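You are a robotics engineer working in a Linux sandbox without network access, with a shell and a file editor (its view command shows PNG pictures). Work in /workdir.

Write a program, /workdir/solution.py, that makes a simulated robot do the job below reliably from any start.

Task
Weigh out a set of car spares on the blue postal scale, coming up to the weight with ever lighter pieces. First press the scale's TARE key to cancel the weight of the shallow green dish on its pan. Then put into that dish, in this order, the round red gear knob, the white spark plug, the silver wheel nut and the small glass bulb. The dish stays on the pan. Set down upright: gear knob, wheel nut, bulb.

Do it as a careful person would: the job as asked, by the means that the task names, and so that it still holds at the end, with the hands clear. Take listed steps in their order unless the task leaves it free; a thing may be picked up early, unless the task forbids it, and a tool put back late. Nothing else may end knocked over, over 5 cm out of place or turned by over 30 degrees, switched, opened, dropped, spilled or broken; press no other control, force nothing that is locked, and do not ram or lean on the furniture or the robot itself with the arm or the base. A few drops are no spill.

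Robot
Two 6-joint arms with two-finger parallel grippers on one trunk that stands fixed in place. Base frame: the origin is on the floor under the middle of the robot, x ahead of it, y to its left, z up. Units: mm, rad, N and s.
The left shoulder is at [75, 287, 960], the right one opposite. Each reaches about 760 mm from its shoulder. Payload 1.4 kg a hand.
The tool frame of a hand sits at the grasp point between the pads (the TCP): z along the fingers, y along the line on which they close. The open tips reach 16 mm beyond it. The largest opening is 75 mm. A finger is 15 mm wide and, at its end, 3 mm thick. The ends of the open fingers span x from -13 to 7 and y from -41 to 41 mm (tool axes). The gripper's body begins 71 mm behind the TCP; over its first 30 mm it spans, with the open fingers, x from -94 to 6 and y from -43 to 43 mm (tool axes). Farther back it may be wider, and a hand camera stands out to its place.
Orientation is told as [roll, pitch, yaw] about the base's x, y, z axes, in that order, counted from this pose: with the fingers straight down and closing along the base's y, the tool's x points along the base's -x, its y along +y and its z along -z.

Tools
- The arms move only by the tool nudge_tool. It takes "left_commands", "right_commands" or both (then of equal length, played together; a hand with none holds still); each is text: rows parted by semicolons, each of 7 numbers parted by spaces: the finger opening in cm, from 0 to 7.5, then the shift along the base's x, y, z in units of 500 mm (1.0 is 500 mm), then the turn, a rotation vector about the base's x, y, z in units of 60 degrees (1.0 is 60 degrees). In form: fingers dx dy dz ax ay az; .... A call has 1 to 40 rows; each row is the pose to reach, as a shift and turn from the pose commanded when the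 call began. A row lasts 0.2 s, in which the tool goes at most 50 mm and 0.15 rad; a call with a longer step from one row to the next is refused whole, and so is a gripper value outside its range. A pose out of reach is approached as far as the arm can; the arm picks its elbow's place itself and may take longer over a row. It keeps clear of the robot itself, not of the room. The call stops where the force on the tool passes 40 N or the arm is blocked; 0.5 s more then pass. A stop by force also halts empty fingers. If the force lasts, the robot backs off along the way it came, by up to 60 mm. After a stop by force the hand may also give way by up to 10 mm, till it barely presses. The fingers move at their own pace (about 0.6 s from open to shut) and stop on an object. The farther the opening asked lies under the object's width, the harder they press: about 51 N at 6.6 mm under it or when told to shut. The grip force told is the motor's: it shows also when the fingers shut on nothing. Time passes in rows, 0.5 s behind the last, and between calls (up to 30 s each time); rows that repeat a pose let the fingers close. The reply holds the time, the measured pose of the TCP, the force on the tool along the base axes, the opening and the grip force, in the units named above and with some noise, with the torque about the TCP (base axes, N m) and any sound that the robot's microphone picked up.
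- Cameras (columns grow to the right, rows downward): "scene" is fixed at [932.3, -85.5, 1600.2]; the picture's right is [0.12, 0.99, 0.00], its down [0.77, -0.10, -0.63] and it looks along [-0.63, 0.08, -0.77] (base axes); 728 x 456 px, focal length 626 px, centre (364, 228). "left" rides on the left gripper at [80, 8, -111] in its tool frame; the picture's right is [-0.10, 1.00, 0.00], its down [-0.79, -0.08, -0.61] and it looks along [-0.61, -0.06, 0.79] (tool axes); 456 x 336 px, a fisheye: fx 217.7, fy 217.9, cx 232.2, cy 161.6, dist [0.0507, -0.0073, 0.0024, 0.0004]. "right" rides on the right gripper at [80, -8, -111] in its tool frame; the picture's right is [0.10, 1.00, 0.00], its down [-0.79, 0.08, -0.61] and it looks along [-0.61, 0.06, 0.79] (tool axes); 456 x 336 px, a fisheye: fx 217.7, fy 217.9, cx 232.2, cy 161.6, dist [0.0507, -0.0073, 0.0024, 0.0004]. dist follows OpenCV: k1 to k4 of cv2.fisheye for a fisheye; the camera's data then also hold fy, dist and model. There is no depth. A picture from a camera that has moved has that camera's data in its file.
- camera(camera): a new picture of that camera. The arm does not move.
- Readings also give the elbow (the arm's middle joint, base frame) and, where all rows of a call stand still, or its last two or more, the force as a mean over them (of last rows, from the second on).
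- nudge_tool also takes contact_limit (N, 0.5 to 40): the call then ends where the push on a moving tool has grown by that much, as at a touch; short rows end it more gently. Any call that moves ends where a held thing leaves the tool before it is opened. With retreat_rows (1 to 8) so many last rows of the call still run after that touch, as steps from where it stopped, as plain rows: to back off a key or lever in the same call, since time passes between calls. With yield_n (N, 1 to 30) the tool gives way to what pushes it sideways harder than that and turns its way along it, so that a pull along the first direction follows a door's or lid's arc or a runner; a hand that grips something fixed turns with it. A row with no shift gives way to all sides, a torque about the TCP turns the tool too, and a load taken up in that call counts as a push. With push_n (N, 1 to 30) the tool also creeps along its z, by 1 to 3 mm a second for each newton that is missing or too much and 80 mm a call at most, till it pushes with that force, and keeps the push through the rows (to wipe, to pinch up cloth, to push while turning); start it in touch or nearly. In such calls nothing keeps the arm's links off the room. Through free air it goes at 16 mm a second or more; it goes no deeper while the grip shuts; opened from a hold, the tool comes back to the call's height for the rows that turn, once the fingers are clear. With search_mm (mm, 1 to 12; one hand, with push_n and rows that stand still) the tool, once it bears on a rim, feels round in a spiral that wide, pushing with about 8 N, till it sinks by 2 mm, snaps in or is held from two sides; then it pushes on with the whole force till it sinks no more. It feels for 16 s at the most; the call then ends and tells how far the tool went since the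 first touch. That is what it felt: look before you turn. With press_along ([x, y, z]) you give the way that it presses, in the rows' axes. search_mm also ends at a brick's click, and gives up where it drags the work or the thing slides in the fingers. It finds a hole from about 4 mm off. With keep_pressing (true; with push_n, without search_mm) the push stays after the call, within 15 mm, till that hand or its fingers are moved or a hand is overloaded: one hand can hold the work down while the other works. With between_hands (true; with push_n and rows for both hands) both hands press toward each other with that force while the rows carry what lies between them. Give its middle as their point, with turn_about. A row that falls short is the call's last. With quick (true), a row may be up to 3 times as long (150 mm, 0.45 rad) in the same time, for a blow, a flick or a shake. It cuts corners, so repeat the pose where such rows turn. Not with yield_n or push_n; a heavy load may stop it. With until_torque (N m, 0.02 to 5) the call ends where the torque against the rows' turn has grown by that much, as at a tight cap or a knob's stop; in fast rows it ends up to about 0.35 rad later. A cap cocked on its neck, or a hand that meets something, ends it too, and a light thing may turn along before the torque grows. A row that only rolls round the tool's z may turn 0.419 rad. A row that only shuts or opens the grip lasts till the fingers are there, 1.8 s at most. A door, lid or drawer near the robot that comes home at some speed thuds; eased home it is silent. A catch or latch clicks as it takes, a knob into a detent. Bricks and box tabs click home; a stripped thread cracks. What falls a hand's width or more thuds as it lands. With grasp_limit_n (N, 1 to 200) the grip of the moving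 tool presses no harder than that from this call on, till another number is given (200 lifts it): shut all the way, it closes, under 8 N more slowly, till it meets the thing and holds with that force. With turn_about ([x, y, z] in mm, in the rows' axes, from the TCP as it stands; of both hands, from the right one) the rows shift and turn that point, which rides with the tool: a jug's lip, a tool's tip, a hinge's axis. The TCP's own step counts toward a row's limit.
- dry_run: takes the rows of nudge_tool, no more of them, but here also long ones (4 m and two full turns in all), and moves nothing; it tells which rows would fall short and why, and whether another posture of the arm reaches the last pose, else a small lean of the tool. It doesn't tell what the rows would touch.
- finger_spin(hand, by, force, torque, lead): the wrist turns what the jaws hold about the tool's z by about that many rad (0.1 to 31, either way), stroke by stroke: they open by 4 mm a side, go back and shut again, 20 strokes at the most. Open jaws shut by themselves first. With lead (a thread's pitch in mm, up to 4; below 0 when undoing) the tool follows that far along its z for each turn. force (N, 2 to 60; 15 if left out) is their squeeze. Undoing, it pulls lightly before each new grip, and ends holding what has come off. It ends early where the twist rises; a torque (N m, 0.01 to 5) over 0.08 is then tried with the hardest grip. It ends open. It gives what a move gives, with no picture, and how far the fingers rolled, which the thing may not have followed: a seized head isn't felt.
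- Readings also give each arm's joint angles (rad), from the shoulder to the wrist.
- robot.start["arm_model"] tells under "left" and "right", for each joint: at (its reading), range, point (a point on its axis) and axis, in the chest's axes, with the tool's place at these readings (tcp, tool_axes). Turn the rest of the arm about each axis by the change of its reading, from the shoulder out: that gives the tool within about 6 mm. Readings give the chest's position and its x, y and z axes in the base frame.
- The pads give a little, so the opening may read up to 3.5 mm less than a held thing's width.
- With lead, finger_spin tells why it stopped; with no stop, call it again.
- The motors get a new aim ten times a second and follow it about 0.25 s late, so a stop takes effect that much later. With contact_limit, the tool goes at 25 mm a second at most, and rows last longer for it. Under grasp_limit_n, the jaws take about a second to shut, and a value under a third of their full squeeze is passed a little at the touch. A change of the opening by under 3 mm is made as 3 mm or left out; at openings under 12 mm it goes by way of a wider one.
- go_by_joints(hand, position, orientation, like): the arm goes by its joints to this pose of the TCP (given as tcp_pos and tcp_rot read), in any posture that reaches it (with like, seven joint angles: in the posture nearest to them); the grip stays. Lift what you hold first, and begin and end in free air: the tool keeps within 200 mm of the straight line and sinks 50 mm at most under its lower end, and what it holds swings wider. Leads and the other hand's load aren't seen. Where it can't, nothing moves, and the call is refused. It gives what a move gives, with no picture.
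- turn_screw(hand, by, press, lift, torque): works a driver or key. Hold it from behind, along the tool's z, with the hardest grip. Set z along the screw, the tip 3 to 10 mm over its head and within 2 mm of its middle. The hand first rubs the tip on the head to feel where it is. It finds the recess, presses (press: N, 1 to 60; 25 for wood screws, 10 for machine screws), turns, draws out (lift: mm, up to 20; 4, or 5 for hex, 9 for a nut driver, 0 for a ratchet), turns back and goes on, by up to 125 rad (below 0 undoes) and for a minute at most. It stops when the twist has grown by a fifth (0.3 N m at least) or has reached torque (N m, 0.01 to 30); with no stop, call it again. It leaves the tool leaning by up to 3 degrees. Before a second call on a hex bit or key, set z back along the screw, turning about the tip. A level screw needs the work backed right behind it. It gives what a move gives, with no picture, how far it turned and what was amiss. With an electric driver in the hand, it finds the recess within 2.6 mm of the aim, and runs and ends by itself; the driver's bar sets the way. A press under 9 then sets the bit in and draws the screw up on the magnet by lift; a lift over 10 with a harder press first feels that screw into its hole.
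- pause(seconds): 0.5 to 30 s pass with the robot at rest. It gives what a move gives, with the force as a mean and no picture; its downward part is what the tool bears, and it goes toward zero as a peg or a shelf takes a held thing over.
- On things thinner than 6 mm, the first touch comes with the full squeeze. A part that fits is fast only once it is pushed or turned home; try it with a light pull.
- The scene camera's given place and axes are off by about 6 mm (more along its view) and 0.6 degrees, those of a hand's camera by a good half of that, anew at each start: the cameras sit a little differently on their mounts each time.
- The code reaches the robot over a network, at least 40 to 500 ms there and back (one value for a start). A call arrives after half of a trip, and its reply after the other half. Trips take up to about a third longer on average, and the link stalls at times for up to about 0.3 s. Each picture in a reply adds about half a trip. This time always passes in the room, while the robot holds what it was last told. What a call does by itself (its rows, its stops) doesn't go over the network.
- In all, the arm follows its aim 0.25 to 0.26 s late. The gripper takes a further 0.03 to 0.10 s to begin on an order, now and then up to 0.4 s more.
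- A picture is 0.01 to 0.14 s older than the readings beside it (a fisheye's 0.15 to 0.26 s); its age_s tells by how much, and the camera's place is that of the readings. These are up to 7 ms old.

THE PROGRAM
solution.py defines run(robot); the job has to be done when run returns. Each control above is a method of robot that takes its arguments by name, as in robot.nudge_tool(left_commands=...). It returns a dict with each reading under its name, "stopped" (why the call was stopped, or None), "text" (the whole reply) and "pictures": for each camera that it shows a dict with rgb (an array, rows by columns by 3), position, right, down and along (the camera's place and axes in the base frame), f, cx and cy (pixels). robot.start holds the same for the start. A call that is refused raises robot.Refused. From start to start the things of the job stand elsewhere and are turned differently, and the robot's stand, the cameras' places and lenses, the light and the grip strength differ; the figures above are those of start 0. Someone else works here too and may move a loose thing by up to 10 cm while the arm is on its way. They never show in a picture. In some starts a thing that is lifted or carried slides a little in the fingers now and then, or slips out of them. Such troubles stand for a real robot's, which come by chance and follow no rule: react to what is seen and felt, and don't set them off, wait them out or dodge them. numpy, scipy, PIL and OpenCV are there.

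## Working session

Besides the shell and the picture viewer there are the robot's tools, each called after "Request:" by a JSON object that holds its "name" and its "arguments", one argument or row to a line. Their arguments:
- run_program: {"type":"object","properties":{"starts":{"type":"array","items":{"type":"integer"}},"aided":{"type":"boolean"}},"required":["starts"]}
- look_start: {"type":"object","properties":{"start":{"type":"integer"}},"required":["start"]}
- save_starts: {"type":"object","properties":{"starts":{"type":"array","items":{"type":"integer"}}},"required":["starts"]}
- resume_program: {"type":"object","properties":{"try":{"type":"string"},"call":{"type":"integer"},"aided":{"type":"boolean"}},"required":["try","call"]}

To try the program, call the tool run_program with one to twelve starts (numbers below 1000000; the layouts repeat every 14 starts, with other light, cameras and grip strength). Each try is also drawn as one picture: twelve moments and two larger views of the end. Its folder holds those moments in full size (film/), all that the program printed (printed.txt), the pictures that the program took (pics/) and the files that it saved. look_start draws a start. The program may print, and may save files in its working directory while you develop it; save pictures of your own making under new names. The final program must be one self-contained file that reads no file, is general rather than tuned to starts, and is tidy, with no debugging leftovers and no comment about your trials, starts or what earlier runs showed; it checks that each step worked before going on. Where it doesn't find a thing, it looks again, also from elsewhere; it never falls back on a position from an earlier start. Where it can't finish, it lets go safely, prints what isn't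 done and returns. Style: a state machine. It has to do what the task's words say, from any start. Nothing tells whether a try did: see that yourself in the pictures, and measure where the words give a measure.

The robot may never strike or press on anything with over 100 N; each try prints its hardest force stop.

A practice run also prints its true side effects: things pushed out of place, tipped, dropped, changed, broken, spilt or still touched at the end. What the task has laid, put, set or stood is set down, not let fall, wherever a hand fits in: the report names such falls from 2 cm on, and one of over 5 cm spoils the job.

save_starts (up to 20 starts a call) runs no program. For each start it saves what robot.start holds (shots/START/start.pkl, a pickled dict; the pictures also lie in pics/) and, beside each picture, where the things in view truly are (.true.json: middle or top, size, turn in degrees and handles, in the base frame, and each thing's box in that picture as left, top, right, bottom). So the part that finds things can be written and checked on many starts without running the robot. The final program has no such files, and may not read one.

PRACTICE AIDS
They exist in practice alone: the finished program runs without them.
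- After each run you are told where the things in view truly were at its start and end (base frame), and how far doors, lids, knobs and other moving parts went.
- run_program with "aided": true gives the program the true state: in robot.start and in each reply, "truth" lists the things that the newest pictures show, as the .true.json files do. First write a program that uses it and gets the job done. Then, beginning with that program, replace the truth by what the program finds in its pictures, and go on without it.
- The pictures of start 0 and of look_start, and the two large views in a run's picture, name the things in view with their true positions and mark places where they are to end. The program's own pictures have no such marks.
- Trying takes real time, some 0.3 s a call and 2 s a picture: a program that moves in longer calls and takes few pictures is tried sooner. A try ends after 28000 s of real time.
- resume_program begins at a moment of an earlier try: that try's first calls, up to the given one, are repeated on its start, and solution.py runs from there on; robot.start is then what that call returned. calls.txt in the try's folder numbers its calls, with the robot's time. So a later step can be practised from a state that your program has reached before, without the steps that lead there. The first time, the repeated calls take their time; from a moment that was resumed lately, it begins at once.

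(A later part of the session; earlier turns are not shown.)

Request:
{"name": "run_program", "arguments": {
  "starts": [82,64,73,91,92,93,94,95,96,97,98,99],
  "aided": true
}}

```text
start 82: the program ran to its end; ended at 322 s after 134 calls; force stops 0; side effects: none; picture: runs/035_start82/film.png
truly, at the start (base frame, mm): postal scale tare key middle [389.0, 158.0, 809.0], slid to -0.0 (shut 0.0, open 3.0); gear knob middle [461.0, 51.0, 804.0], turned 43.0 degrees; coin dish top [443.0, 273.0, 819.0], turned 39.0 degrees; spark plug middle [612.0, 126.0, 789.0], turned -27.0 degrees; wheel nut middle [217.0, 409.0, 793.0], turned 40.0 degrees; tail lamp bulb middle [233.0, 468.0, 790.0], turned -117.0 degrees; coin dish middle [443.0, 273.0, 822.0], turned 39.0 degrees; postal scale middle [421.0, 255.0, 798.0], turned -51.0 degrees; envelope middle [524.0, 442.0, 782.0], turned -49.0 degrees; rubber stamp middle [624.0, 279.0, 819.0], turned -51.0 degrees; envelope middle [359.0, 644.0, 782.0], turned -55.0 degrees
truly, at the end (base frame, mm): postal scale tare key middle [389.0, 158.0, 809.0], slid to -0.0 (shut 0.0, open 3.0); gear knob middle [402.0, 238.0, 844.0], turned 8.0 degrees; coin dish top [442.0, 273.0, 819.0], turned 39.0 degrees; spark plug middle [474.0, 266.0, 829.0], turned 135.0 degrees; wheel nut middle [430.0, 284.0, 833.0], turned 135.0 degrees; tail lamp bulb middle [462.0, 314.0, 830.0], turned 0.0 degrees; coin dish middle [442.0, 273.0, 822.0], turned 39.0 degrees; postal scale middle [421.0, 255.0, 798.0], turned -51.0 degrees; envelope middle [524.0, 442.0, 782.0], turned -49.0 degrees; envelope middle [359.0, 644.0, 782.0], turned -55.0 degrees; rubber stamp middle [624.0, 279.0, 819.0], turned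 -51.0 degrees
truly, parts that move: postal scale tare key slides from 0 (shut) to 3 (open) mm: -0 at the start, -0 to 3 on the way, -0 at the end; postage meter print key slides from 0 (shut) to 3 (open) mm: -0 at the start, -0 to -0 on the way, -0 at the end; postage meter rate key slides from 0 (shut) to 3 (open) mm: -0 at the start, -0 to -0 on the way, -0 at the end
Done.

start 64: the program ran to its end; ended at 397 s after 145 calls; force stops 0; side effects: none; picture: runs/035_start64/film.png
truly, at the start (base frame, mm): postal scale tare key middle [436.0, -41.0, 809.0], slid to -0.0 (shut 0.0, open 3.0); gear knob middle [444.0, -183.0, 804.0], turned -167.0 degrees; coin dish top [546.0, 23.0, 819.0], turned 4.0 degrees; spark plug middle [560.0, -107.0, 789.0], turned -87.0 degrees; wheel nut middle [385.0, 236.0, 793.0], turned -11.0 degrees; tail lamp bulb middle [606.0, 176.0, 790.0], turned -129.0 degrees; postal scale middle [518.0, 21.0, 798.0], turned -86.0 degrees; coin dish middle [546.0, 23.0, 822.0], turned 4.0 degrees
truly, at the end (base frame, mm): postal scale tare key middle [436.0, -41.0, 809.0], slid to -0.0 (shut 0.0, open 3.0); gear knob middle [604.0, 26.0, 844.0], turned -106.0 degrees; coin dish top [546.0, 23.0, 819.0], turned 4.0 degrees; spark plug middle [526.0, 50.0, 829.0], turned -76.0 degrees; wheel nut middle [492.0, -1.0, 833.0], turned 15.0 degrees; tail lamp bulb middle [539.0, 4.0, 830.0], turned -105.0 degrees; postal scale middle [518.0, 21.0, 798.0], turned -86.0 degrees
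truly, parts that move: postal scale tare key slides from 0 (shut) to 3 (open) mm: -0 at the start, -0 to 3 on the way, -0 at the end; postage meter print key slides from 0 (shut) to 3 (open) mm: -0 at the start, -0 to -0 on the way, -0 at the end; postage meter rate key slides from 0 (shut) to 3 (open) mm: -0 at the start, -0 to -0 on the way, -0 at the end
Done.

start 73: the program ran to its end; ended at 358 s after 146 calls; force stops 0; side effects: none; picture: runs/035_start73/film.png
truly, at the start (base frame, mm): postal scale tare key middle [453.0, -86.0, 809.0], slid to -0.0 (shut 0.0, open 3.0); gear knob middle [485.0, -282.0, 804.0], turned -46.0 degrees; coin dish top [562.0, -22.0, 819.0], turned 5.0 degrees; spark plug middle [627.0, -232.0, 789.0], turned 67.0 degrees; wheel nut middle [429.0, 262.0, 793.0], turned -2.0 degrees; tail lamp bulb middle [515.0, 219.0, 790.0], turned -17.0 degrees; postal scale middle [534.0, -24.0, 798.0], turned -85.0 degrees; coin dish middle [562.0, -22.0, 822.0], turned 5.0 degrees; rubber stamp middle [715.0, -119.0, 819.0], turned -85.0 degrees
truly, at the end (base frame, mm): postal scale tare key middle [453.0, -86.0, 809.0], slid to -0.0 (shut 0.0, open 3.0); gear knob middle [520.0, -45.0, 844.0], turned 15.0 degrees; coin dish top [562.0, -22.0, 819.0], turned 5.0 degrees; spark plug middle [599.0, -20.0, 829.0], turned 149.0 degrees; wheel nut middle [515.0, 1.0, 833.0], turned -76.0 degrees; tail lamp bulb middle [564.0, -3.0, 830.0], turned -136.0 degrees
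truly, parts that move: postal scale tare key slides from 0 (shut) to 3 (open) mm: -0 at the start, -0 to 3 on the way, -0 at the end; postage meter print key slides from 0 (shut) to 3 (open) mm: -0 at the start, -0 to -0 on the way, -0 at the end; postage meter rate key slides from 0 (shut) to 3 (open) mm: -0 at the start, -0 to -0 on the way, -0 at the end
Done.

start 91: the program ran to its end; ended at 365 s after 143 calls; force stops 0; side effects: none; picture: runs/035_start91/film.png
truly, at the start (base frame, mm): postal scale tare key middle [441.0, -77.0, 809.0], slid to -0.0 (shut 0.0, open 3.0); gear knob middle [412.0, -175.0, 804.0], turned -161.0 degrees; coin dish top [560.0, -33.0, 819.0], turned -6.0 degrees; spark plug middle [474.0, -318.0, 789.0], turned 101.0 degrees; wheel nut middle [540.0, 139.0, 793.0], turned -98.0 degrees; tail lamp bulb middle [511.0, 195.0, 790.0], turned 174.0 degrees; postal scale middle [533.0, -31.0, 798.0], turned -96.0 degrees; coin dish middle [560.0, -33.0, 822.0], turned -6.0 degrees; rubber stamp middle [693.0, -157.0, 819.0], turned -96.0 degrees
truly, at the end (base frame, mm): postal scale tare key middle [441.0, -77.0, 809.0], slid to -0.0 (shut 0.0, open 3.0); gear knob middle [616.0, -38.0, 844.0], turned -162.0 degrees; coin dish top [560.0, -34.0, 819.0], turned -6.0 degrees; spark plug middle [531.0, -54.0, 829.0], turned 90.0 degrees; wheel nut middle [560.0, -14.0, 833.0], turned -91.0 degrees; tail lamp bulb middle [516.0, -13.0, 830.0], turned -151.0 degrees
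truly, parts that move: postal scale tare key slides from 0 (shut) to 3 (open) mm: -0 at the start, -0 to 3 on the way, -0 at the end; postage meter print key slides from 0 (shut) to 3 (open) mm: -0 at the start, -0 to -0 on the way, -0 at the end
Done.

start 92: the program ran to its end; ended at 398 s after 159 calls; force stops 0; side effects: none; picture: runs/035_start92/film.png
truly, at the start (base frame, mm): postal scale tare key middle [436.0, -41.0, 809.0], slid to -0.0 (shut 0.0, open 3.0); gear knob middle [444.0, -183.0, 804.0], turned -167.0 degrees; coin dish top [546.0, 23.0, 819.0], turned 4.0 degrees; spark plug middle [560.0, -107.0, 789.0], turned -87.0 degrees; wheel nut middle [385.0, 236.0, 793.0], turned -11.0 degrees; tail lamp bulb middle [606.0, 176.0, 790.0], turned -129.0 degrees; postal scale middle [518.0, 21.0, 798.0], turned -86.0 degrees; coin dish middle [546.0, 23.0, 822.0], turned 4.0 degrees
truly, at the end (base frame, mm): postal scale tare key middle [436.0, -41.0, 809.0], slid to -0.0 (shut 0.0, open 3.0); gear knob middle [602.0, 28.0, 844.0], turned -122.0 degrees; coin dish top [546.0, 23.0, 819.0], turned 4.0 degrees; spark plug middle [529.0, 2.0, 829.0], turned -91.0 degrees; wheel nut middle [495.0, 41.0, 833.0], turned 2.0 degrees; tail lamp bulb middle [539.0, 37.0, 830.0], turned -136.0 degrees
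truly, parts that move: postal scale tare key slides from 0 (shut) to 3 (open) mm: -0 at the start, -0 to 3 on the way, -0 at the end; postage meter print key slides from 0 (shut) to 3 (open) mm: -0 at the start, -0 to -0 on the way, -0 at the end; postage meter rate key slides from 0 (shut) to 3 (open) mm: -0 at the start, -0 to -0 on the way, -0 at the end
descend: the spark plug is not where it was
Done.

start 93: the program ran to its end; ended at 352 s after 142 calls; force stops 0; side effects: none; picture: runs/035_start93/film.png
truly, at the start (base frame, mm): postal scale tare key middle [410.0, -53.0, 809.0], slid to -0.0 (shut 0.0, open 3.0); gear knob middle [382.0, -218.0, 804.0], turned 88.0 degrees; coin dish top [521.0, 8.0, 819.0], turned 3.0 degrees; spark plug middle [535.0, -325.0, 789.0], turned -80.0 degrees; wheel nut middle [407.0, 171.0, 793.0], turned -90.0 degrees; tail lamp bulb middle [419.0, 302.0, 790.0], turned 169.0 degrees; postal scale middle [493.0, 6.0, 798.0], turned -87.0 degrees; coin dish middle [521.0, 8.0, 822.0], turned 3.0 degrees; envelope middle [686.0, 97.0, 782.0], turned -85.0 degrees
truly, at the end (base frame, mm): postal scale tare key middle [410.0, -53.0, 809.0], slid to -0.0 (shut 0.0, open 3.0); gear knob middle [469.0, -7.0, 844.0], turned 91.0 degrees; coin dish top [521.0, 8.0, 819.0], turned 3.0 degrees; spark plug middle [549.0, -13.0, 829.0], turned -90.0 degrees; wheel nut middle [514.0, 37.0, 833.0], turned -151.0 degrees; tail lamp bulb middle [569.0, 24.0, 830.0], turned 44.0 degrees; postal scale middle [493.0, 6.0, 798.0], turned -87.0 degrees; coin dish middle [521.0, 8.0, 822.0], turned 3.0 degrees
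truly, parts that move: postal scale tare key slides from 0 (shut) to 3 (open) mm: -0 at the start, -0 to 3 on the way, -0 at the end; postage meter print key slides from 0 (shut) to 3 (open) mm: -0 at the start, -0 to -0 on the way, -0 at the end; postage meter rate key slides from 0 (shut) to 3 (open) mm: -0 at the start, -0 to -0 on the way, -0 at the end
Done.

start 94: the program ran to its end; ended at 379 s after 145 calls; force stops 0; side effects: none; picture: runs/035_start94/film.png
truly, at the start (base frame, mm): postal scale tare key middle [420.0, -87.0, 809.0], slid to -0.0 (shut 0.0, open 3.0); gear knob middle [530.0, -215.0, 804.0], turned -160.0 degrees; coin dish top [537.0, -40.0, 819.0], turned -4.0 degrees; spark plug middle [437.0, -321.0, 789.0], turned 50.0 degrees; wheel nut middle [408.0, 201.0, 793.0], turned -65.0 degrees; tail lamp bulb middle [532.0, 122.0, 790.0], turned 120.0 degrees; postal scale middle [510.0, -38.0, 798.0], turned -94.0 degrees; coin dish middle [537.0, -40.0, 822.0], turned -4.0 degrees; rubber stamp middle [674.0, -160.0, 819.0], turned -94.0 degrees
truly, at the end (base frame, mm): postal scale tare key middle [420.0, -87.0, 809.0], slid to -0.0 (shut 0.0, open 3.0); gear knob middle [592.0, -39.0, 844.0], turned -159.0 degrees; coin dish top [537.0, -40.0, 819.0], turned -4.0 degrees; spark plug middle [518.0, -10.0, 829.0], turned 76.0 degrees; wheel nut middle [485.0, -44.0, 833.0], turned -75.0 degrees; tail lamp bulb middle [539.0, -62.0, 830.0], turned 60.0 degrees; postal scale middle [510.0, -38.0, 798.0], turned -94.0 degrees; coin dish middle [537.0, -40.0, 822.0], turned -4.0 degrees
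truly, parts that move: postal scale tare key slides from 0 (shut) to 3 (open) mm: -0 at the start, -0 to 3 on the way, -0 at the end; postage meter print key slides from 0 (shut) to 3 (open) mm: -0 at the start, -0 to -0 on the way, -0 at the end
Done.

start 95: the program ran to its end; ended at 356 s after 139 calls; force stops 0; side effects: none; picture: runs/035_start95/film.png
truly, at the start (base frame, mm): postal scale tare key middle [438.0, -24.0, 809.0], slid to -0.0 (shut 0.0, open 3.0); gear knob middle [412.0, -253.0, 804.0], turned 70.0 degrees; coin dish top [549.0, 36.0, 819.0], turned 3.0 degrees; spark plug middle [607.0, -191.0, 789.0], turned 49.0 degrees; wheel nut middle [429.0, 322.0, 793.0], turned 92.0 degrees; tail lamp bulb middle [592.0, 274.0, 790.0], turned -103.0 degrees; postal scale middle [522.0, 35.0, 798.0], turned -87.0 degrees; coin dish middle [549.0, 36.0, 822.0], turned 3.0 degrees; rubber stamp middle [699.0, -67.0, 819.0], turned -87.0 degrees
truly, at the end (base frame, mm): postal scale tare key middle [438.0, -24.0, 809.0], slid to -0.0 (shut 0.0, open 3.0); gear knob middle [499.0, 22.0, 844.0], turned 84.0 degrees; coin dish top [549.0, 36.0, 819.0], turned 3.0 degrees; spark plug middle [571.0, 11.0, 829.0], turned 105.0 degrees; wheel nut middle [541.0, 65.0, 833.0], turned -31.0 degrees; tail lamp bulb middle [591.0, 56.0, 830.0], turned -120.0 degrees; postal scale middle [522.0, 35.0, 798.0], turned -87.0 degrees
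truly, parts that move: postal scale tare key slides from 0 (shut) to 3 (open) mm: -0 at the start, -0 to 3 on the way, -0 at the end; postage meter print key slides from 0 (shut) to 3 (open) mm: -0 at the start, -0 to -0 on the way, -0 at the end; postage meter rate key slides from 0 (shut) to 3 (open) mm: -0 at the start, -0 to -0 on the way, -0 at the end
Done.

start 96: the program ran to its end; ended at 322 s after 140 calls; force stops 0; side effects: none; picture: runs/035_start96/film.png
truly, at the start (base frame, mm): postal scale tare key middle [389.0, 158.0, 809.0], slid to -0.0 (shut 0.0, open 3.0); gear knob middle [461.0, 51.0, 804.0], turned 43.0 degrees; coin dish top [443.0, 273.0, 819.0], turned 39.0 degrees; spark plug middle [612.0, 126.0, 789.0], turned -27.0 degrees; wheel nut middle [217.0, 409.0, 793.0], turned 40.0 degrees; tail lamp bulb middle [233.0, 468.0, 790.0], turned -117.0 degrees; coin dish middle [443.0, 273.0, 822.0], turned 39.0 degrees; postal scale middle [421.0, 255.0, 798.0], turned -51.0 degrees; envelope middle [524.0, 442.0, 782.0], turned -49.0 degrees; envelope middle [359.0, 644.0, 782.0], turned -55.0 degrees; rubber stamp middle [624.0, 279.0, 819.0], turned -51.0 degrees; envelope middle [464.0, 729.0, 782.0], turned -48.0 degrees
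truly, at the end (base frame, mm): postal scale tare key middle [389.0, 158.0, 809.0], slid to -0.0 (shut 0.0, open 3.0); gear knob middle [403.0, 237.0, 844.0], turned -139.0 degrees; coin dish top [443.0, 273.0, 819.0], turned 39.0 degrees; spark plug middle [472.0, 267.0, 829.0], turned 134.0 degrees; wheel nut middle [430.0, 282.0, 833.0], turned 135.0 degrees; tail lamp bulb middle [464.0, 312.0, 830.0], turned -1.0 degrees; coin dish middle [443.0, 273.0, 822.0], turned 39.0 degrees; postal scale middle [421.0, 255.0, 798.0], turned -51.0 degrees; envelope middle [524.0, 442.0, 782.0], turned -49.0 degrees; envelope middle [359.0, 644.0, 782.0], turned -55.0 degrees; rubber stamp middle [624.0, 279.0, 819.0], turned -51.0 degrees
truly, parts that move: postal scale tare key slides from 0 (shut) to 3 (open) mm: -0 at the start, -0 to 3 on the way, -0 at the end; postage meter print key slides from 0 (shut) to 3 (open) mm: -0 at the start, -0 to -0 on the way, -0 at the end; postage meter rate key slides from 0 (shut) to 3 (open) mm: -0 at the start, -0 to -0 on the way, -0 at the end
Done.

start 97: the program ran to its end; ended at 332 s after 129 calls; force stops 0; side effects: none; picture: runs/035_start97/film.png
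truly, at the start (base frame, mm): postal scale tare key middle [437.0, -99.0, 809.0], slid to -0.0 (shut 0.0, open 3.0); gear knob middle [396.0, -328.0, 804.0], turned 21.0 degrees; coin dish top [554.0, -49.0, 819.0], turned -2.0 degrees; spark plug middle [613.0, -364.0, 789.0], turned 17.0 degrees; wheel nut middle [548.0, 99.0, 793.0], turned -42.0 degrees; tail lamp bulb middle [625.0, 228.0, 790.0], turned -42.0 degrees; postal scale middle [526.0, -47.0, 798.0], turned -92.0 degrees; coin dish middle [554.0, -49.0, 822.0], turned -2.0 degrees
truly, at the end (base frame, mm): postal scale tare key middle [437.0, -99.0, 809.0], slid to -0.0 (shut 0.0, open 3.0); gear knob middle [608.0, -61.0, 844.0], turned 36.0 degrees; coin dish top [554.0, -49.0, 819.0], turned -2.0 degrees; spark plug middle [528.0, -69.0, 829.0], turned 89.0 degrees; wheel nut middle [501.0, -28.0, 833.0], turned 0.0 degrees; tail lamp bulb middle [543.0, -28.0, 830.0], turned -135.0 degrees; postal scale middle [526.0, -47.0, 798.0], turned -92.0 degrees; coin dish middle [554.0, -49.0, 822.0], turned -2.0 degrees
truly, parts that move: postal scale tare key slides from 0 (shut) to 3 (open) mm: -0 at the start, -0 to 3 on the way, -0 at the end; postage meter print key slides from 0 (shut) to 3 (open) mm: -0 at the start, -0 to -0 on the way, -0 at the end
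Done.

start 98: the program ran to its end; ended at 363 s after 144 calls; force stops 0; side effects: none; picture: runs/035_start98/film.png
truly, at the start (base frame, mm): postal scale tare key middle [410.0, -78.0, 809.0], slid to -0.0 (shut 0.0, open 3.0); gear knob middle [457.0, -282.0, 804.0], turned -74.0 degrees; coin dish top [523.0, -21.0, 819.0], turned 1.0 degrees; spark plug middle [524.0, -333.0, 789.0], turned -171.0 degrees; wheel nut middle [382.0, 277.0, 793.0], turned -122.0 degrees; tail lamp bulb middle [504.0, 308.0, 790.0], turned 75.0 degrees; postal scale middle [495.0, -22.0, 798.0], turned -89.0 degrees; coin dish middle [523.0, -21.0, 822.0], turned 1.0 degrees; envelope middle [691.0, 63.0, 782.0], turned -87.0 degrees
truly, at the end (base frame, mm): postal scale tare key middle [410.0, -78.0, 809.0], slid to -0.0 (shut 0.0, open 3.0); gear knob middle [580.0, -22.0, 844.0], turned -60.0 degrees; coin dish top [523.0, -21.0, 819.0], turned 1.0 degrees; spark plug middle [503.0, -45.0, 829.0], turned -90.0 degrees; wheel nut middle [527.0, -5.0, 833.0], turned -150.0 degrees; tail lamp bulb middle [485.0, -9.0, 830.0], turned 60.0 degrees; postal scale middle [495.0, -22.0, 798.0], turned -89.0 degrees; coin dish middle [523.0, -21.0, 822.0], turned 1.0 degrees
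truly, parts that move: postal scale tare key slides from 0 (shut) to 3 (open) mm: -0 at the start, -0 to 3 on the way, -0 at the end
Done.

start 99: the program ran to its end; ended at 358 s after 148 calls; force stops 0; side effects: none; picture: runs/035_start99/film.png
truly, at the start (base frame, mm): postal scale tare key middle [428.0, -89.0, 809.0], slid to -0.0 (shut 0.0, open 3.0); gear knob middle [514.0, -207.0, 804.0], turned -4.0 degrees; coin dish top [539.0, -27.0, 819.0], turned 3.0 degrees; spark plug middle [435.0, -241.0, 789.0], turned 22.0 degrees; wheel nut middle [410.0, 206.0, 793.0], turned 153.0 degrees; tail lamp bulb middle [489.0, 155.0, 790.0], turned 111.0 degrees; postal scale middle [511.0, -29.0, 798.0], turned -87.0 degrees; coin dish middle [539.0, -27.0, 822.0], turned 3.0 degrees; rubber stamp middle [690.0, -128.0, 819.0], turned -87.0 degrees; envelope middle [704.0, 63.0, 782.0], turned -85.0 degrees
truly, at the end (base frame, mm): postal scale tare key middle [428.0, -89.0, 809.0], slid to -0.0 (shut 0.0, open 3.0); gear knob middle [596.0, -15.0, 844.0], turned 10.0 degrees; coin dish top [539.0, -27.0, 819.0], turned 3.0 degrees; spark plug middle [516.0, -4.0, 829.0], turned 90.0 degrees; wheel nut middle [498.0, -47.0, 833.0], turned 135.0 degrees; tail lamp bulb middle [551.0, -56.0, 830.0], turned 74.0 degrees; postal scale middle [511.0, -29.0, 798.0], turned -87.0 degrees; coin dish middle [539.0, -27.0, 822.0], turned 3.0 degrees
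truly, parts that move: postal scale tare key slides from 0 (shut) to 3 (open) mm: -0 at the start, -0 to 3 on the way, -0 at the end; postage meter print key slides from 0 (shut) to 3 (open) mm: -0 at the start, -0 to -0 on the way, -0 at the end
Done.
```

```bash
cd /workdir && cp -r src src_v035 && cat src/a_shapes.py src/b_world.py
```

```text
"""Tare the postal scale, then set knob, plug, nut and bulb into the dish on its pan.

Units are mm, rad and N. A thing's own z is its axis; lying things have it level.
"""
from collections import Counter
from copy import copy
from dataclasses import dataclass, replace
from functools import partial
from itertools import product

import cv2
import numpy as np
from scipy.spatial.transform import Rotation

DEG = np.pi / 180
UP = np.array([0.0, 0.0, 1.0])
TOOL_DOWN = np.diag([-1.0, 1.0, -1.0])
TABLE = 780.0


# ---------------------------------------------------------------- geometry

def turn(vector):
    return Rotation.from_rotvec(vector).as_matrix()


def turn_vector(matrix):
    return Rotation.from_matrix(matrix).as_rotvec()


def turn_about(axis, angle):
    return turn(np.multiply.outer(angle, axis))


def attitude(yaw, tilt=0.0):
    """Axes of a thing whose own z is tilted from the vertical toward yaw."""
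    return turn_about(UP, yaw) @ turn_about([0.0, 1.0, 0.0], tilt)


def tool_axes(heading, lean, roll=0.0):
    """Axes of a hand whose fingers lean from straight down toward heading, and to its left."""
    return attitude(heading) @ turn_about([1.0, 0.0, 0.0], roll) @ attitude(0.0, -lean) @ TOOL_DOWN


def norm(v):
    return np.linalg.norm(v, axis=-1)


def unit(v):
    return v / (norm(v)[..., None] + 1e-12)


def bearing(v):
    return np.arctan2(v[..., 1], v[..., 0])


def tilt_of(axes):
    return np.arccos(np.clip(axes[..., 2], -1, 1))


def wrap(angle):
    return (angle + np.pi) % (2 * np.pi) - np.pi


def ramp(value, zero, one):
    return np.clip((value - zero) / (one - zero), 0, 1)


def grid(*axes):
    """All combinations of the values, as one flat array for each axis."""
    return [a.ravel() for a in np.meshgrid(*axes, indexing="ij")]


def lathe(profile, sides=20):
    angles = np.arange(sides) * 2 * np.pi / sides
    return np.array([[r * np.cos(a), r * np.sin(a), z] for z, r in profile for a in angles])


def slab(x, y, half_x, half_y, heights, corner=0.5):
    points = []
    for quarter, (sx, sy) in enumerate(((1, 1), (-1, 1), (-1, -1), (1, -1))):
        for a in np.linspace(quarter, quarter + 1, 4) * np.pi / 2:
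            points += [[x + sx * (half_x - corner) + corner * np.cos(a),
                        y + sy * (half_y - corner) + corner * np.sin(a), z] for z in heights]
    return np.array(points)


def around(z, radius, degrees):
    return np.array([radius * np.cos(degrees * DEG), radius * np.sin(degrees * DEG), z])


def ring(z, radius, sides, slope=0.0):
    """The edges round a body at one height: their ends, and the normals of both faces."""
    step = 360 // sides
    return [(around(z, radius, a), around(z, radius, a + step), around(0, 1, a + step / 2),
             around(slope, 1, a + step / 2)) for a in range(0, 360, step)]


def ribs(low, high, sides):
    """Likewise the edges along a body, between two (z, radius) pairs."""
    step, slope = 360 // sides, (low[1] - high[1]) / (high[0] - low[0])
    return [(around(*low, a), around(*high, a), around(slope, 1, a - step / 2),
             around(slope, 1, a + step / 2)) for a in range(0, 360, step)]


def dashes(edges):
    """The edges, cut into short lengths."""
    cut = []
    for start, end, *normals in edges:
        marks = np.linspace(start, end, round(norm(end - start) / 1.5) + 1)
        cut += [(a, b, *normals) for a, b in zip(marks, marks[1:])]
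    return np.reshape(cut, (-1, 4, 3)).transpose(1, 0, 2)


@dataclass(eq=False)
class Pose:
    p: np.ndarray
    R: np.ndarray

    def place(self, points):
        return np.asarray(points, float) @ self.R.T + self.p

    def local(self, points):
        return (np.asarray(points, float) - self.p) @ self.R

    def times(self, other):
        return Pose(self.place(other.p), self.R @ other.R)

    def inverse(self):
        return Pose(-self.p @ self.R, self.R.T)

    def shifted(self, shift):
        return Pose(self.p + shift, self.R)


# ---------------------------------------------------------------- the things

@dataclass(eq=False)
class Kind:
    """A spare part, measured from the point at which it is gripped."""
    name: str
    pieces: list      # (colour, convex point set) for fitting its outline
    creases: list     # the edges that show within the outline
    probes: list      # (z, radius, colour) of the cross-sections that tell it from others
    ends: tuple       # z of its two ends
    balls: list       # (z, radius) of spheres that fill its shape
    hull: tuple       # half sizes of a box between its ends, and the margin by which it stands out
    rests: list       # (tilt, height) of the ways it rests; the first is the right way up
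    width: float      # between the pads
    force: float      # of the grip
    berth: float = 0  # the added room that it is given, if it topples easily

    @property
    def points(self):
        return np.vstack([points for _, points in self.pieces])

    def spheres(self, pose):
        """Rows of x, y, z and radius: its balls, and its hull's corners if these are sharp."""
        (z, radius), (half, margin) = np.transpose(self.balls), self.hull
        corners = self.box(pose)[0].place(np.transpose(grid(*np.outer(half, (-1, 1)))))
        return np.vstack([np.c_[pose.place(np.outer(z, UP)), radius]]
                         + [np.c_[corners, np.zeros(8)]] * (margin == 0))

    def box(self, pose):
        """The room that it takes up where it rests."""
        half, margin = self.hull
        return pose.shifted(np.mean(self.ends) * pose.R[:, 2]), half, margin + self.berth

    def rest(self, pose):
        """The way of resting that this pose is nearest to."""
        return min(self.rests, key=lambda rest: abs(rest[0] - tilt_of(pose.R[:, 2])))

    def yaw(self, pose):
        return bearing(pose.R[:, 2 if self.rest(pose)[0] else 0])

    def right_way_up(self, pose):
        return self.rest(pose) is self.rests[0]


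KNOB = Kind(
    "gear knob",
    [("red", lathe([(-30, 10.4), (-12, 10.8)])),
     ("red", lathe([(-17, 11.8), (-8, 20), (-4, 21.4), (0, 21.9), (4, 21.5), (8, 20.1),
                    (12, 17), (15, 11.6), (17, 5.5), (18.2, 0.5)], 28))],
    [], [], (-30, 18), [(-22, 12), (-1, 22)], ((0, 0, 5), 22),
    [(0, 30), (68 * DEG, 21.5), (103 * DEG, 21.5), (145 * DEG, 19.5)], 43, 20, 8)
PLUG = Kind(
    "spark plug",
    [("pale", lathe([(-52.5, 2.7), (-42.5, 2.7)])), ("pale", lathe([(-42.5, 4.5), (-7.5, 6)])),
     ("pale", lathe([(-7.5, 9), (7.5, 9)], 6)), ("pale", lathe([(7.5, 6.5), (29.5, 6.5)]))],
    ribs((-7.5, 9), (7.5, 9), 6) + ring(-7.5, 9, 6) + ring(7.5, 9, 6) + ring(29.5, 6.5, 12)
    + ring(-42.5, 4.5, 12),
    [(-37, 4.7, "white"), (-25, 5.2, "white"), (-13, 5.8, "white"), (0, 9, "metal"),
     (14, 6.5, "metal"), (24, 6.5, "metal")],
    (-52.5, 29.5), [(z, 11) for z in range(-45, 23, 13)], ((9, 7.8, 41), 0),
    [(90 * DEG, 9)], 15.6, 20)
NUT = Kind(
    "wheel nut",
    [("metal", lathe([(-9, 11.5), (5.4, 11.5)], 6)), ("metal", lathe([(5.4, 11.5), (7, 10.3)], 6)),
     ("metal", lathe([(7, 9), (17, 5.4)]))],
    ribs((-9, 11.5), (5.4, 11.5), 6) + ring(-9, 11.5, 6, -99) + ring(5.4, 11.5, 6, 0.6)
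    + ring(7, 10.3, 6, 0.5) + ribs((8.5, 8.5), (16, 5.8), 12) + ring(17, 5.4, 12, 99),
    [(8, 11.5, "metal"), (14, 9, "metal")],
    (-9, 17), [(0, 12), (9, 9)], ((3, 3, 6), 8.5), [(0, 9), (90 * DEG, 10)], 20, 15)
BULB = Kind(
    "bulb",
    [("brass", lathe([(-28, 7.3), (-11, 7.3)])),
     ("pale", lathe([(-11, 5), (-9, 7), (-7, 8.3), (-4, 9.6), (-1, 10.2), (3, 10.2), (7, 9.5),
                     (11, 7.9), (14, 5.8), (16.5, 3.2), (18, 0.5)]))],
    ring(-28, 7.3, 12) + ring(-11, 7.3, 12),
    [(-24, 7.3, "brass"), (-16, 7.3, "brass"), (-2, 10, "pale"), (9, 9, "pale")],
    (-28, 18), [(z, 12.5) for z in (-19, -5, 9)], ((10.5, 9, 23), 0),
    [(90 * DEG, 10.5)], 20, 8)
SPARES = [KNOB, PLUG, NUT, BULB]

# The scale, from the middle of the dish's floor, with x pointing away from its keys.
DECK, PAN, DISH_FLOOR, RIM = TABLE + 24, TABLE + 36, TABLE + 40, TABLE + 48
LEDGES = (DECK, PAN, RIM)
DISH = ("green", slab(0, 0, 84.8, 59.9, (-4, 8), 4.3))
DISPLAY = ("dark", slab(-115.6, 25.4, 13.1, 43.1, (DECK - DISH_FLOOR,)))
SCALE = [DISH[1], slab(0, 0, 86, 101, (-8, PAN - DISH_FLOOR)),
         slab(-28, 0, 113, 86, (TABLE - DISH_FLOOR, DECK - DISH_FLOOR))]
TARE_KEY = np.array([-114.5, -55.0, -9.0])
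ZERO_TEXT = 47      # "0 g" is shorter than this on the display, and the dish's weight is longer


# ---------------------------------------------------------------- what is where

class Desk:
    """What is known of the scale and the spares, and how pictures add to it."""

    def __init__(self):
        self.dish = None
        self.base = np.zeros(3)     # where the robot stands, as the scene camera measures places
        self.bare = None        # places where the table is free
        self.things = {}        # the pose of each spare that has been found, unless it is held
        self.upset = set()      # the spares that may have fallen, or fallen over
        self.hints = {}         # where to look first for each spare that is missing
        self.misses = []        # (spare, place) where a closer look did not find it
        self.absences = Counter()   # in how many views each has been missed since it was gripped
        self.turns = Counter()  # how often each has been seen turned otherwise than before
        self.overview = None    # the scene camera's last view
        self.taken = {}         # for each spare that was gripped: its pose, and that view, before

    def level_at(self, points):
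        """The height of what a thing at each of these places rests on."""
        x, y, _ = np.moveaxis(self.dish.local(points), -1, 0)
        areas = [(0, 75, 50), (0, 88, 63), (0, 86, 101), (-28, 113, 86)]
        return np.select([(abs(x - middle) < half_x) & (abs(y) < half_y)
                          for middle, half_x, half_y in areas], [DISH_FLOOR, RIM, PAN, DECK], TABLE)

    def at_rest(self, kind, seen):
        """A spare's pose, with the height and the tilt at which it rests there."""
        tilt, height = kind.rest(seen)
        place = np.r_[seen.p[:2], self.level_at(seen.p) + height]
        return Pose(place, attitude(kind.yaw(seen), tilt))

    def in_place(self, kind, pose):
        ends = self.dish.local(pose.place(np.outer(kind.ends, UP)))
        return kind.right_way_up(pose) and (np.abs(ends[:, :2]) < (82, 54)).all()

    def guesses(self, view, kind, level, near, reach):
        """Where the colours suggest a spare on a level."""
        def allowed(points):
            x, y, _ = np.moveaxis(self.dish.local(points), -1, 0)
            return ((self.level_at(points) == level) & (abs(y) < 560)
                    & (x > -210) & (x < (400 if kind in self.upset else 190))
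                    & (near is None or norm((points - near)[..., :2]) < reach))

        if level == TABLE and kind is not KNOB:
            scale = np.any([view.cover(self.dish.place(part)) for part in SCALE], 0)
            view = view.only(np.float32(~scale))
        return search(view, kind, level, allowed)

    def find(self, view, kind, near=None, reach=None):
        """Seek a spare, all over a view or within reach of a place.

        Returns the pose that the view shows and the one at which it must rest, or None.
        """
        known, upset = self.things.get(kind), kind in self.upset
        guesses = [known] if known and view.visible(known.p) else []
        for level in (TABLE, DISH_FLOOR, *LEDGES)[:None if upset else 1 + (kind in self.taken)]:
            guesses += self.guesses(view, kind, level, near, reach)
        best, highest = None, 0.43 if view.fisheye and not upset else 0.39
        if upset and not known:
            # The longer it stays lost, the fainter the likenesses that are followed up.
            highest = max(0.46 - 0.01 * self.absences[kind], 0.43 if view.fisheye else 0.36)
            self.absences[kind] += 1
        for guess in guesses:
            if known and min(known.R[2, 2], guess.R[2, 2]) > 0.8:
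                guess = Pose(guess.p, known.R)
            for seen, score in fit_resting(view, kind, guess, upset):
                height = self.level_at(guess.p) + kind.rest(seen)[1]
                pose = self.at_rest(kind, Pose(view.on_level(view.project(seen.p), height), seen.R))
                score += self.credit(kind, Pose(guess.p, pose.R))
                if score > highest:
                    best, highest = (seen, pose), score
        return best

    def credit(self, kind, pose):
        """How much all that was seen before speaks for a spare being at this pose."""
        known, credit = self.things.get(kind), -0.05 * (self.level_at(pose.p) in LEDGES)
        if not known:
            misses = sum(other is kind and norm(p - pose.p) < 25 for other, p in self.misses)
            return credit - 0.03 * min(misses, 4)
        # Where views disagree on how it is turned, the one that is the surest wins in the end.
        turned = 0.04 * (1 + self.turns[kind]) * (pose.R[:, 2] @ known.R[:, 2] < 0.9)
        return credit + 0.08 - max(turned, 0.12 * ramp(norm(pose.p - known.p), 15, 45))

    def lose(self, kind):
        """Take note that a spare is not where it was thought to be."""
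        self.hints[kind], self.turns[kind] = self.things.pop(kind).p, 0
        self.misses.append((kind, self.hints[kind]))

    def take(self, kind):
        """Take note that a spare has been gripped; returns where it was."""
        self.taken[kind] = self.things[kind], self.overview
        self.turns[kind] = self.absences[kind] = 0
        return self.things.pop(kind)

    def narrowed(self, view, kind):
        """For a spare that got lost: the view of its old place and of what has changed since."""
        if kind in self.things or kind not in self.taken:
            return view
        pose, earlier = self.taken[kind]
        mask = view.changes(earlier)
        mask[view.cover(self.dish.place(DISPLAY[1]), 6)] = 0
        old_place = view.cover(pose.place(kind.points), 6)
        mask = np.where(old_place, np.maximum(view.maps["metal"], mask / 2), mask)
        view = view.only(mask)
        view.maps["metal"] = mask
        return view

    def survey(self, view):
        """Bring what is known up to date by a view of the whole desk."""
        dish = locate_dish(view, self.dish)
        if dish and (self.dish is None or norm(dish.p - self.dish.p) > 12):
            self.dish = dish
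        if self.dish is None:
            return
        x, y = grid(np.arange(-170, 71, 40), np.arange(-360, 361, 60))
        spots = self.dish.place(np.c_[x, y, np.full(len(x), TABLE - DISH_FLOOR)])
        all_round = spots[:, None] + lathe([(0, 25), (0, 50)], 12)
        self.bare = spots[np.all((view.look_up("ground", all_round, 0) > 0.5)
                                 & (self.level_at(all_round) == TABLE), 1)]
        self.overview = view
        for kind in (KNOB, PLUG, BULB, NUT):
            sighting, known = self.find(self.narrowed(view, kind), kind), self.things.get(kind)
            if sighting:
                seen, pose = sighting
                view.hide(kind, seen, 2)
                # What a hand's camera has seen from close by is the more exact.
                if (not known or norm(pose.p - known.p) > 15 + kind.berth
                        or kind.right_way_up(known) and not kind.right_way_up(pose)):
                    self.things[kind] = pose
```

```bash
cd /workdir && cat src/e_job.py
```

```text
# ---------------------------------------------------------------- the job

# Where to look for what is missing, measured from the dish, or else from the middle of the desk.
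VIEWPOINTS = [(-60, 220, 0), (-60, -220, 0), (-20, 0, 0), (-60, 400, 0), (-60, -400, 0),
              (80, 180, 0), (80, -180, 0)]
WITHIN_REACH = Pose(np.array([520.0, 0.0, DISH_FLOOR]), np.eye(3))


class GiveUp(Exception):
    """The job cannot be finished."""


class Job:
    """The state machine: each state is a method that returns the next one."""

    def __init__(self, robot):
        self.robot = robot
        self.troubles = (Hindered, robot.Refused, ValueError, cv2.error)
        self.arms = [Arm(robot, side) for side in ("left", "right")]
        self.desk = Desk()
        self.planner = Planner(self.desk, self.arms)
        self.tries = Counter()
        self.tared = False
        self.placed = set()       # the spares that have been set down in the dish
        self.arm = None           # the one at work; the other is parked
        self.kind = None          # the spare that is being dealt with
        self.setting = None       # the plan for it
        self.held = None          # its pose in the hand

    def run(self):
        state = self.survey
        while state:
            try:
                state = state()
            except self.troubles as trouble:
                print(f"{state.__name__}: {trouble}")
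                state = self.recover
            except GiveUp as reason:
                print(f"Giving up: {reason}")
                state = self.finish

    # -- what is known

    def undone(self):
        things = self.desk.things
        return [kind for kind in SPARES if not (
            kind in self.placed and kind in things and self.desk.in_place(kind, things[kind]))]

    def count(self, what, most):
        self.tries[what] += 1
        if self.tries[what] > most:
            raise GiveUp(f"too many tries to {what}")
        return self.tries[what]

    def grip_pose(self):
        return self.setting.grip.hand(self.desk.things[self.kind])

    # -- seeing

    def look(self, sought=None):
        """A view from the working hand, blind to the spares in front of what is sought."""
        view, things = self.arm.look(), self.desk.things
        for kind in sorted(things, key=lambda kind: norm(things[kind].p - view.pose.p)):
            if kind is sought:
                break
            if view.visible(things[kind].place(kind.points)).any():
                view.hide(kind, things[kind], 3)
        if self.held:
            view.hide(self.kind, self.arm.pose.times(self.held), 3)
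        return view

    def sight_dish(self, needed=True):
        """Correct the working hand's pose by the dish; returns the view."""
        view, dish = self.look(), self.desk.dish

        def fit(poses, covariance):
            state, covariance, share = fit_dish(view, dish, poses, covariance)
            return state if share > 0.4 else None, covariance

        seen = self.arm.fix(view, dish, (0.5, 0.4 * DEG), fit)
        if needed and not seen:
            raise Hindered("the dish is not where it was")
        self.desk.dish = seen or dish
        return view

    def spot(self, view):
        """Find the spare in a view from the working hand, near where it should be."""
        kind, desk = self.kind, self.desk
        sighting = desk.find(view, kind, desk.things[kind].p, 150 if kind is KNOB else 35)
        if not sighting:
            desk.lose(kind)
            raise Hindered(f"the {kind.name} is not where it was")
        return sighting

    def sight_thing(self):
        """Correct the poses of hand and spare by one another; tells whether it has been moved."""
        arm, kind, known = self.arm, self.kind, self.desk.things[self.kind]
        view = self.look(kind)
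        seen, resting = self.spot(view)
        turned = seen.R[:, 2] @ known.R[:, 2] < 0.9
        moved = turned or norm(seen.p - known.p) > (20 if arm.landmark is known else 35)
        self.desk.turns[kind] += turned

        def fit(poses, covariance):
            return fit_sighting(view, seen, poses, covariance, 0.008 if kind is KNOB else 0.04)

        self.desk.things[kind] = arm.fix(view, resting if moved else known,
                                         (20 if moved else 4, 30 * DEG), fit)
        return moved

    # -- moving

    def bulk(self, arm):
        """Spheres round a hand and what it holds."""
        spheres = hand_spheres(max(arm.width, arm.opening))
        holding = self.held and arm is self.arm
        return np.vstack([self.kind.spheres(self.held), spheres]) if holding else spheres

    def travel(self, arm, goal):
        if self.desk.dish is None:
            return arm.move(goal)
        margin, pace = (20, 25) if self.held else (30, 45)
        arm.follow(route(arm, goal, self.bulk(arm), Surroundings(self.desk), margin), pace)

    def go_over(self, pose, shift):
        arm = self.arm
        self.travel(arm, hover(arm, pose, shift, self.bulk(arm), Surroundings(self.desk)))

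    def park(self, arm):
        goal = Pose(arm.offset + [225, 290 * arm.sign, 1000], TOOL_DOWN @ arm.twist)
        if norm(arm.pose.p - goal.p) > 40:
            self.travel(arm, goal)

    def overlook(self, place):
        """Give the working hand's camera a wide view of a place; tells whether it got there."""
        arm = self.arm
        twist, lean = grid([0, 30, -30, 60, -60, 90, -90], np.arange(5, 26, 5))
        R = tool_axes(arm.outward(place) + twist * DEG, lean * DEG)
        p = place - R @ [-105, 0, 145]
        fit = (arm.inverse(p, R)[1] > 0.2) & (norm(p - arm.pivots[0]) > 170)
        if fit.any():
            self.travel(arm, Pose(p[fit][0], R[fit][0]))
        return fit.any()

    def employ(self, arm):
        """Make this the working arm. If it is new, it takes its bearings, and True is returned."""
        other, = set(self.arms) - {arm}
        self.park(other)
        self.arm, arm.opening = arm, OPEN
        if arm.landmark or not self.desk.dish or not self.overlook(self.desk.dish.p):
            return False
        self.sight_dish()
        arm.set_fingers(0.0)
        self.overlook(self.desk.dish.p)
        self.sight_dish(needed=False)
        if not other.landmark:
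            self.desk.base = other.offset = arm.offset * [1, 1, 0]
        arm.opening = OPEN
        return True

    def draw_back(self):
        """Let go of what the fingers are shut on, and raise them clear of everything."""
        arm = self.arm
        if arm.holds():
            arm.set_fingers(min(OPEN, arm.width + 14))
        arm.rise(TABLE + 110 - arm.pose.p[2])

    # -- the states

    def survey(self):
        """With the hands out of the way, find the dish and the spares with the scene camera."""
        if self.arm:
            self.park(self.arm)
        view = View(self.robot.camera(camera="scene")["pictures"]["scene"])
        self.desk.survey(view)
        if self.desk.dish is None:
            return self.seek
        return self.plan if self.tared else self.tare

    def seek(self):
        """Look with a hand's camera, each time elsewhere, for what the scene camera misses."""
        desk, kind = self.desk, self.kind
        places = (desk.dish or WITHIN_REACH).place(VIEWPOINTS)
        attempt = self.count(f"find the {kind.name if kind else 'dish'}", 2 * len(places))
        place = desk.hints.pop(kind, places[(attempt - 1) % len(places)])
        self.employ(min(self.arms, key=lambda arm: norm(arm.pivots[0] - place)))
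        self.overlook(place)
        view = self.look(kind)
        if desk.dish is None:
            desk.dish = locate_dish(view)
        elif sighting := desk.find(view, kind, place, 170):
            desk.things[kind] = sighting[1]
        return self.survey

    def tare(self):
        """Press the TARE key with shut fingers, and see that the display then shows zero."""
        force = (10, 18, 28, 30, 30)[self.count("tare the scale", 5) - 1]
        if not (way := self.planner.key_press()):
            raise GiveUp("the TARE key is out of reach")
        (arm, R), desk = way, self.desk

        def over_key(height):
            tip = R @ FINGERTIP * [1, 1, 0] - UP * tip_depth(R, 0)
            return Pose(desk.dish.place(TARE_KEY) - tip + height * UP, R)

        self.employ(arm)
        self.go_over(over_key(0), 60 * UP)
        self.sight_dish()
        arm.set_fingers(0.0)
        arm.move(over_key(15), pace=15)
        self.sight_dish(needed=False)
        arm.move(over_key(3), pace=6)
        arm.press(force)
        arm.move(over_key(25), tolerance=4)
        self.robot.pause(seconds=2)
        text = read_display(self.sight_dish(needed=False), desk.dish)
        if text is None or text > ZERO_TEXT:
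            self.overlook(desk.dish.p)
            text = read_display(self.sight_dish(), desk.dish)
        self.tared = text is not None and text <= ZERO_TEXT
        return self.plan if self.tared else self.tare

    def plan(self):
        """Choose arm, grip and place for the next spare."""
        if not self.undone():
            return self.finish
        (kind, *later), things = self.undone(), self.desk.things
        for sought in self.undone():
            if sought not in things and (
                    sought is kind or self.tries[f"find the {sought.name}"] < 5):
                self.kind = sought
                return self.seek
        self.kind = kind
        self.count(f"plan for the {kind.name}", 20)
        self.setting = self.planner.choose(kind, self.planner.grips(kind), later)
        if self.setting:
            return self.approach
        if self.count(f"get at the {kind.name}", 3) > 1 and self.desk.in_place(kind, things[kind]):
            print(f"The {kind.name} fell into the dish, and no hand fits in to set it down anew.")
            self.placed.add(kind)
            return self.plan
        self.desk.hints[kind] = things.pop(kind).p
        return self.seek

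    def approach(self):
        """Go over the spare and look at it; plan anew if it is not as the plan took it to be."""
        if self.employ(self.setting.grip.arm):
            return self.plan
        planned = self.grip_pose()
        self.planner.failed.append((self.arm, planned))
        self.go_over(planned, 85 * unit(UP - planned.R[:, 2]))
        moved = self.sight_thing()
        self.planner.failed.pop()
        turned = norm(turn_vector(self.grip_pose().R @ planned.R.T)) > 12 * DEG
        if moved or turned or self.kind not in self.undone():
            return self.plan
        return self.descend if self.arm.reaches(self.grip_pose()) else self.plan

    def descend(self):
        """Bring the open fingers round the spare, looking on the way."""
        arm, kind = self.arm, self.kind
        self.planner.failed.append((arm, self.grip_pose()))
        arm.set_fingers(self.setting.grip.opening)
        arm.come_down(self.grip_pose(), [54, 32 if kind is KNOB else 25])
        for attempt in range(5):
            if self.sight_thing():
                self.draw_back()
                return self.plan
            goal, level = self.grip_pose(), self.desk.level_at(self.desk.things[kind].p)
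            leeway = np.array([1 if kind is KNOB else 2, 2.5, 14 if level in LEDGES else 3.5])
            miss = np.abs((arm.pose.p - goal.p) @ attitude(bearing(goal.R[:, 1])))
            if (miss < leeway + 0.5 * attempt).all():
                return self.close
            if kind is KNOB:
                arm.move(goal, pace=8, tolerance=1.5)
            else:
                arm.touch_down(goal, 20)
                if level not in LEDGES:
                    arm.rests_on(level)
        raise Hindered(f"the fingers do not line up with the {kind.name}")

    def close(self):
        """Grip the spare, and feel that it is between the pads."""
        arm, kind = self.arm, self.kind
        arm.set_fingers(0.0, kind.force)
        if not -5 < arm.width - kind.width < 3.5:
            self.desk.upset.add(kind)
            self.desk.lose(kind)
            raise Hindered(f"the fingers closed to {arm.width:.0f} mm on the {kind.name}")
        self.planner.failed.pop()
        self.placed.discard(kind)
        held = arm.pose.inverse().times(self.desk.take(kind))
        squared = turn_about([0.0, 1.0, 0.0], np.arctan2(held.R[0, 2], held.R[2, 2]))
        self.held = Pose(held.p * [1, 0, 1], held.R if kind is KNOB else squared)
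        self.tries["set it down"], self.planner.blocked = 0, []
        return self.aim

    def aim(self):
        """Choose the place for the spare as it lies in the hand; failing that, its old one."""
        grip, (before, _) = replace(self.setting.grip, held=self.held), self.desk.taken[self.kind]
        later = [kind for kind in self.undone() if kind is not self.kind]
        hopeful = self.count("set it down", 7) < 5
        self.setting = self.planner.choose(self.kind, [grip], later) if hopeful else None
        if not self.setting:
            level = self.desk.level_at(before.p)
            self.setting = Setting(grip, grip.hand(before), level, grip.opening, last_resort=True)
        return self.carry

    def carry(self):
        """Lift the spare and take it over its place."""
        arm = self.arm
        arm.rise(min(20, DISH_FLOOR + 90 - arm.pose.p[2]))
        arm.check_hold()
        goal = swing_start(arm, self.setting.hand, self.bulk(arm), Surroundings(self.desk))
        self.travel(arm, goal)
        arm.check_hold()
        return self.set_down

    def set_down(self):
        """Lower the spare till it rests, let go and draw back."""
        arm, kind, setting = self.arm, self.kind, self.setting
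        if setting.level > TABLE:
            self.sight_dish()
            if arm.reaches(setting.hand):
                arm.come_down(setting.hand, [40, 14])
                self.sight_dish(needed=False)
        if not arm.reaches(setting.hand) and not setting.last_resort:
            return self.aim
        arm.touch_down(setting.hand, 30)
        arm.check_hold()
        resting = self.desk.at_rest(kind, arm.pose.times(self.held))
        early = arm.pose.p[2] > setting.hand.p[2] + 6
        if early and not setting.last_resort and not self.planner.blocked:
            # With nothing near that could hold it up, the spare has merely slid in the fingers.
            below = np.r_[arm.pose.p[:2], setting.hand.p[2]]
            spheres = carried(self.bulk(arm), below[None], arm.pose.R[None])
            if Surroundings(self.desk).gap(spheres, setting.level) < 3:
                raise Hindered(f"the {kind.name} came down on something")
        self.desk.things[kind], self.held = resting, None
        self.placed.add(kind)
        arm.set_fingers(setting.opening)
        arm.rise(45)
        return self.inspect

    def inspect(self):
        """See from close by how the spare has come to rest."""
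        self.desk.things[self.kind] = self.spot(self.look(self.kind))[1]
        return self.survey

    def review(self):
        """After a bump, raise the held spare and see where those near its place are now."""
        arm, desk = self.arm, self.desk
        arm.rise(40)
        self.sight_dish(needed=False)
        for kind, pose in desk.things.items():
            if norm(pose.p - self.setting.hand.p) < 90:
                desk.upset.add(kind)
                if sighting := desk.find(self.look(kind), kind, pose.p, 50):
                    desk.things[kind] = sighting[1]
        return self.aim

    def recover(self):
        """Draw back; then aim anew if the spare is still held, or else look at everything again."""
        arm = self.arm
        self.count("recover", 36 if self.held else 30)
        if self.held and arm.holds():
            short = arm.pose.p - self.setting.hand.p
            if norm(short) < 35 and short[2] > 0:
                # If it is held up at a second place too, the spare has slid down in the fingers.
                if self.planner.blocked:
                    self.held = self.held.shifted(-short[2] * UP @ arm.pose.R)
                self.planner.blocked.append(self.setting.hand.place(self.held.p))
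                return self.review
            return self.aim
        if self.held:
            self.desk.upset.add(self.kind)
            self.desk.hints[self.kind] = np.r_[arm.pose.p[:2], self.desk.level_at(arm.pose.p)]
            self.held = None
        if arm:
            self.draw_back()
        return self.survey

    def finish(self):
        """Set down what may still be held, take the hands away, and tell what is not done."""
        steps = [partial(self.arm.sink, TABLE)] if self.held else []
        steps += [self.draw_back] if self.arm else []
        for step in steps + [partial(self.park, arm) for arm in self.arms]:
            try:
                step()
            except self.troubles as trouble:
                print(f"finish: {trouble}")
        undone = ["tare"] * (not self.tared) + [kind.name for kind in self.undone()]
        print("Not done: " + ", ".join(undone) if undone else "Done.")


def run(robot):
    Job(robot).run()
```

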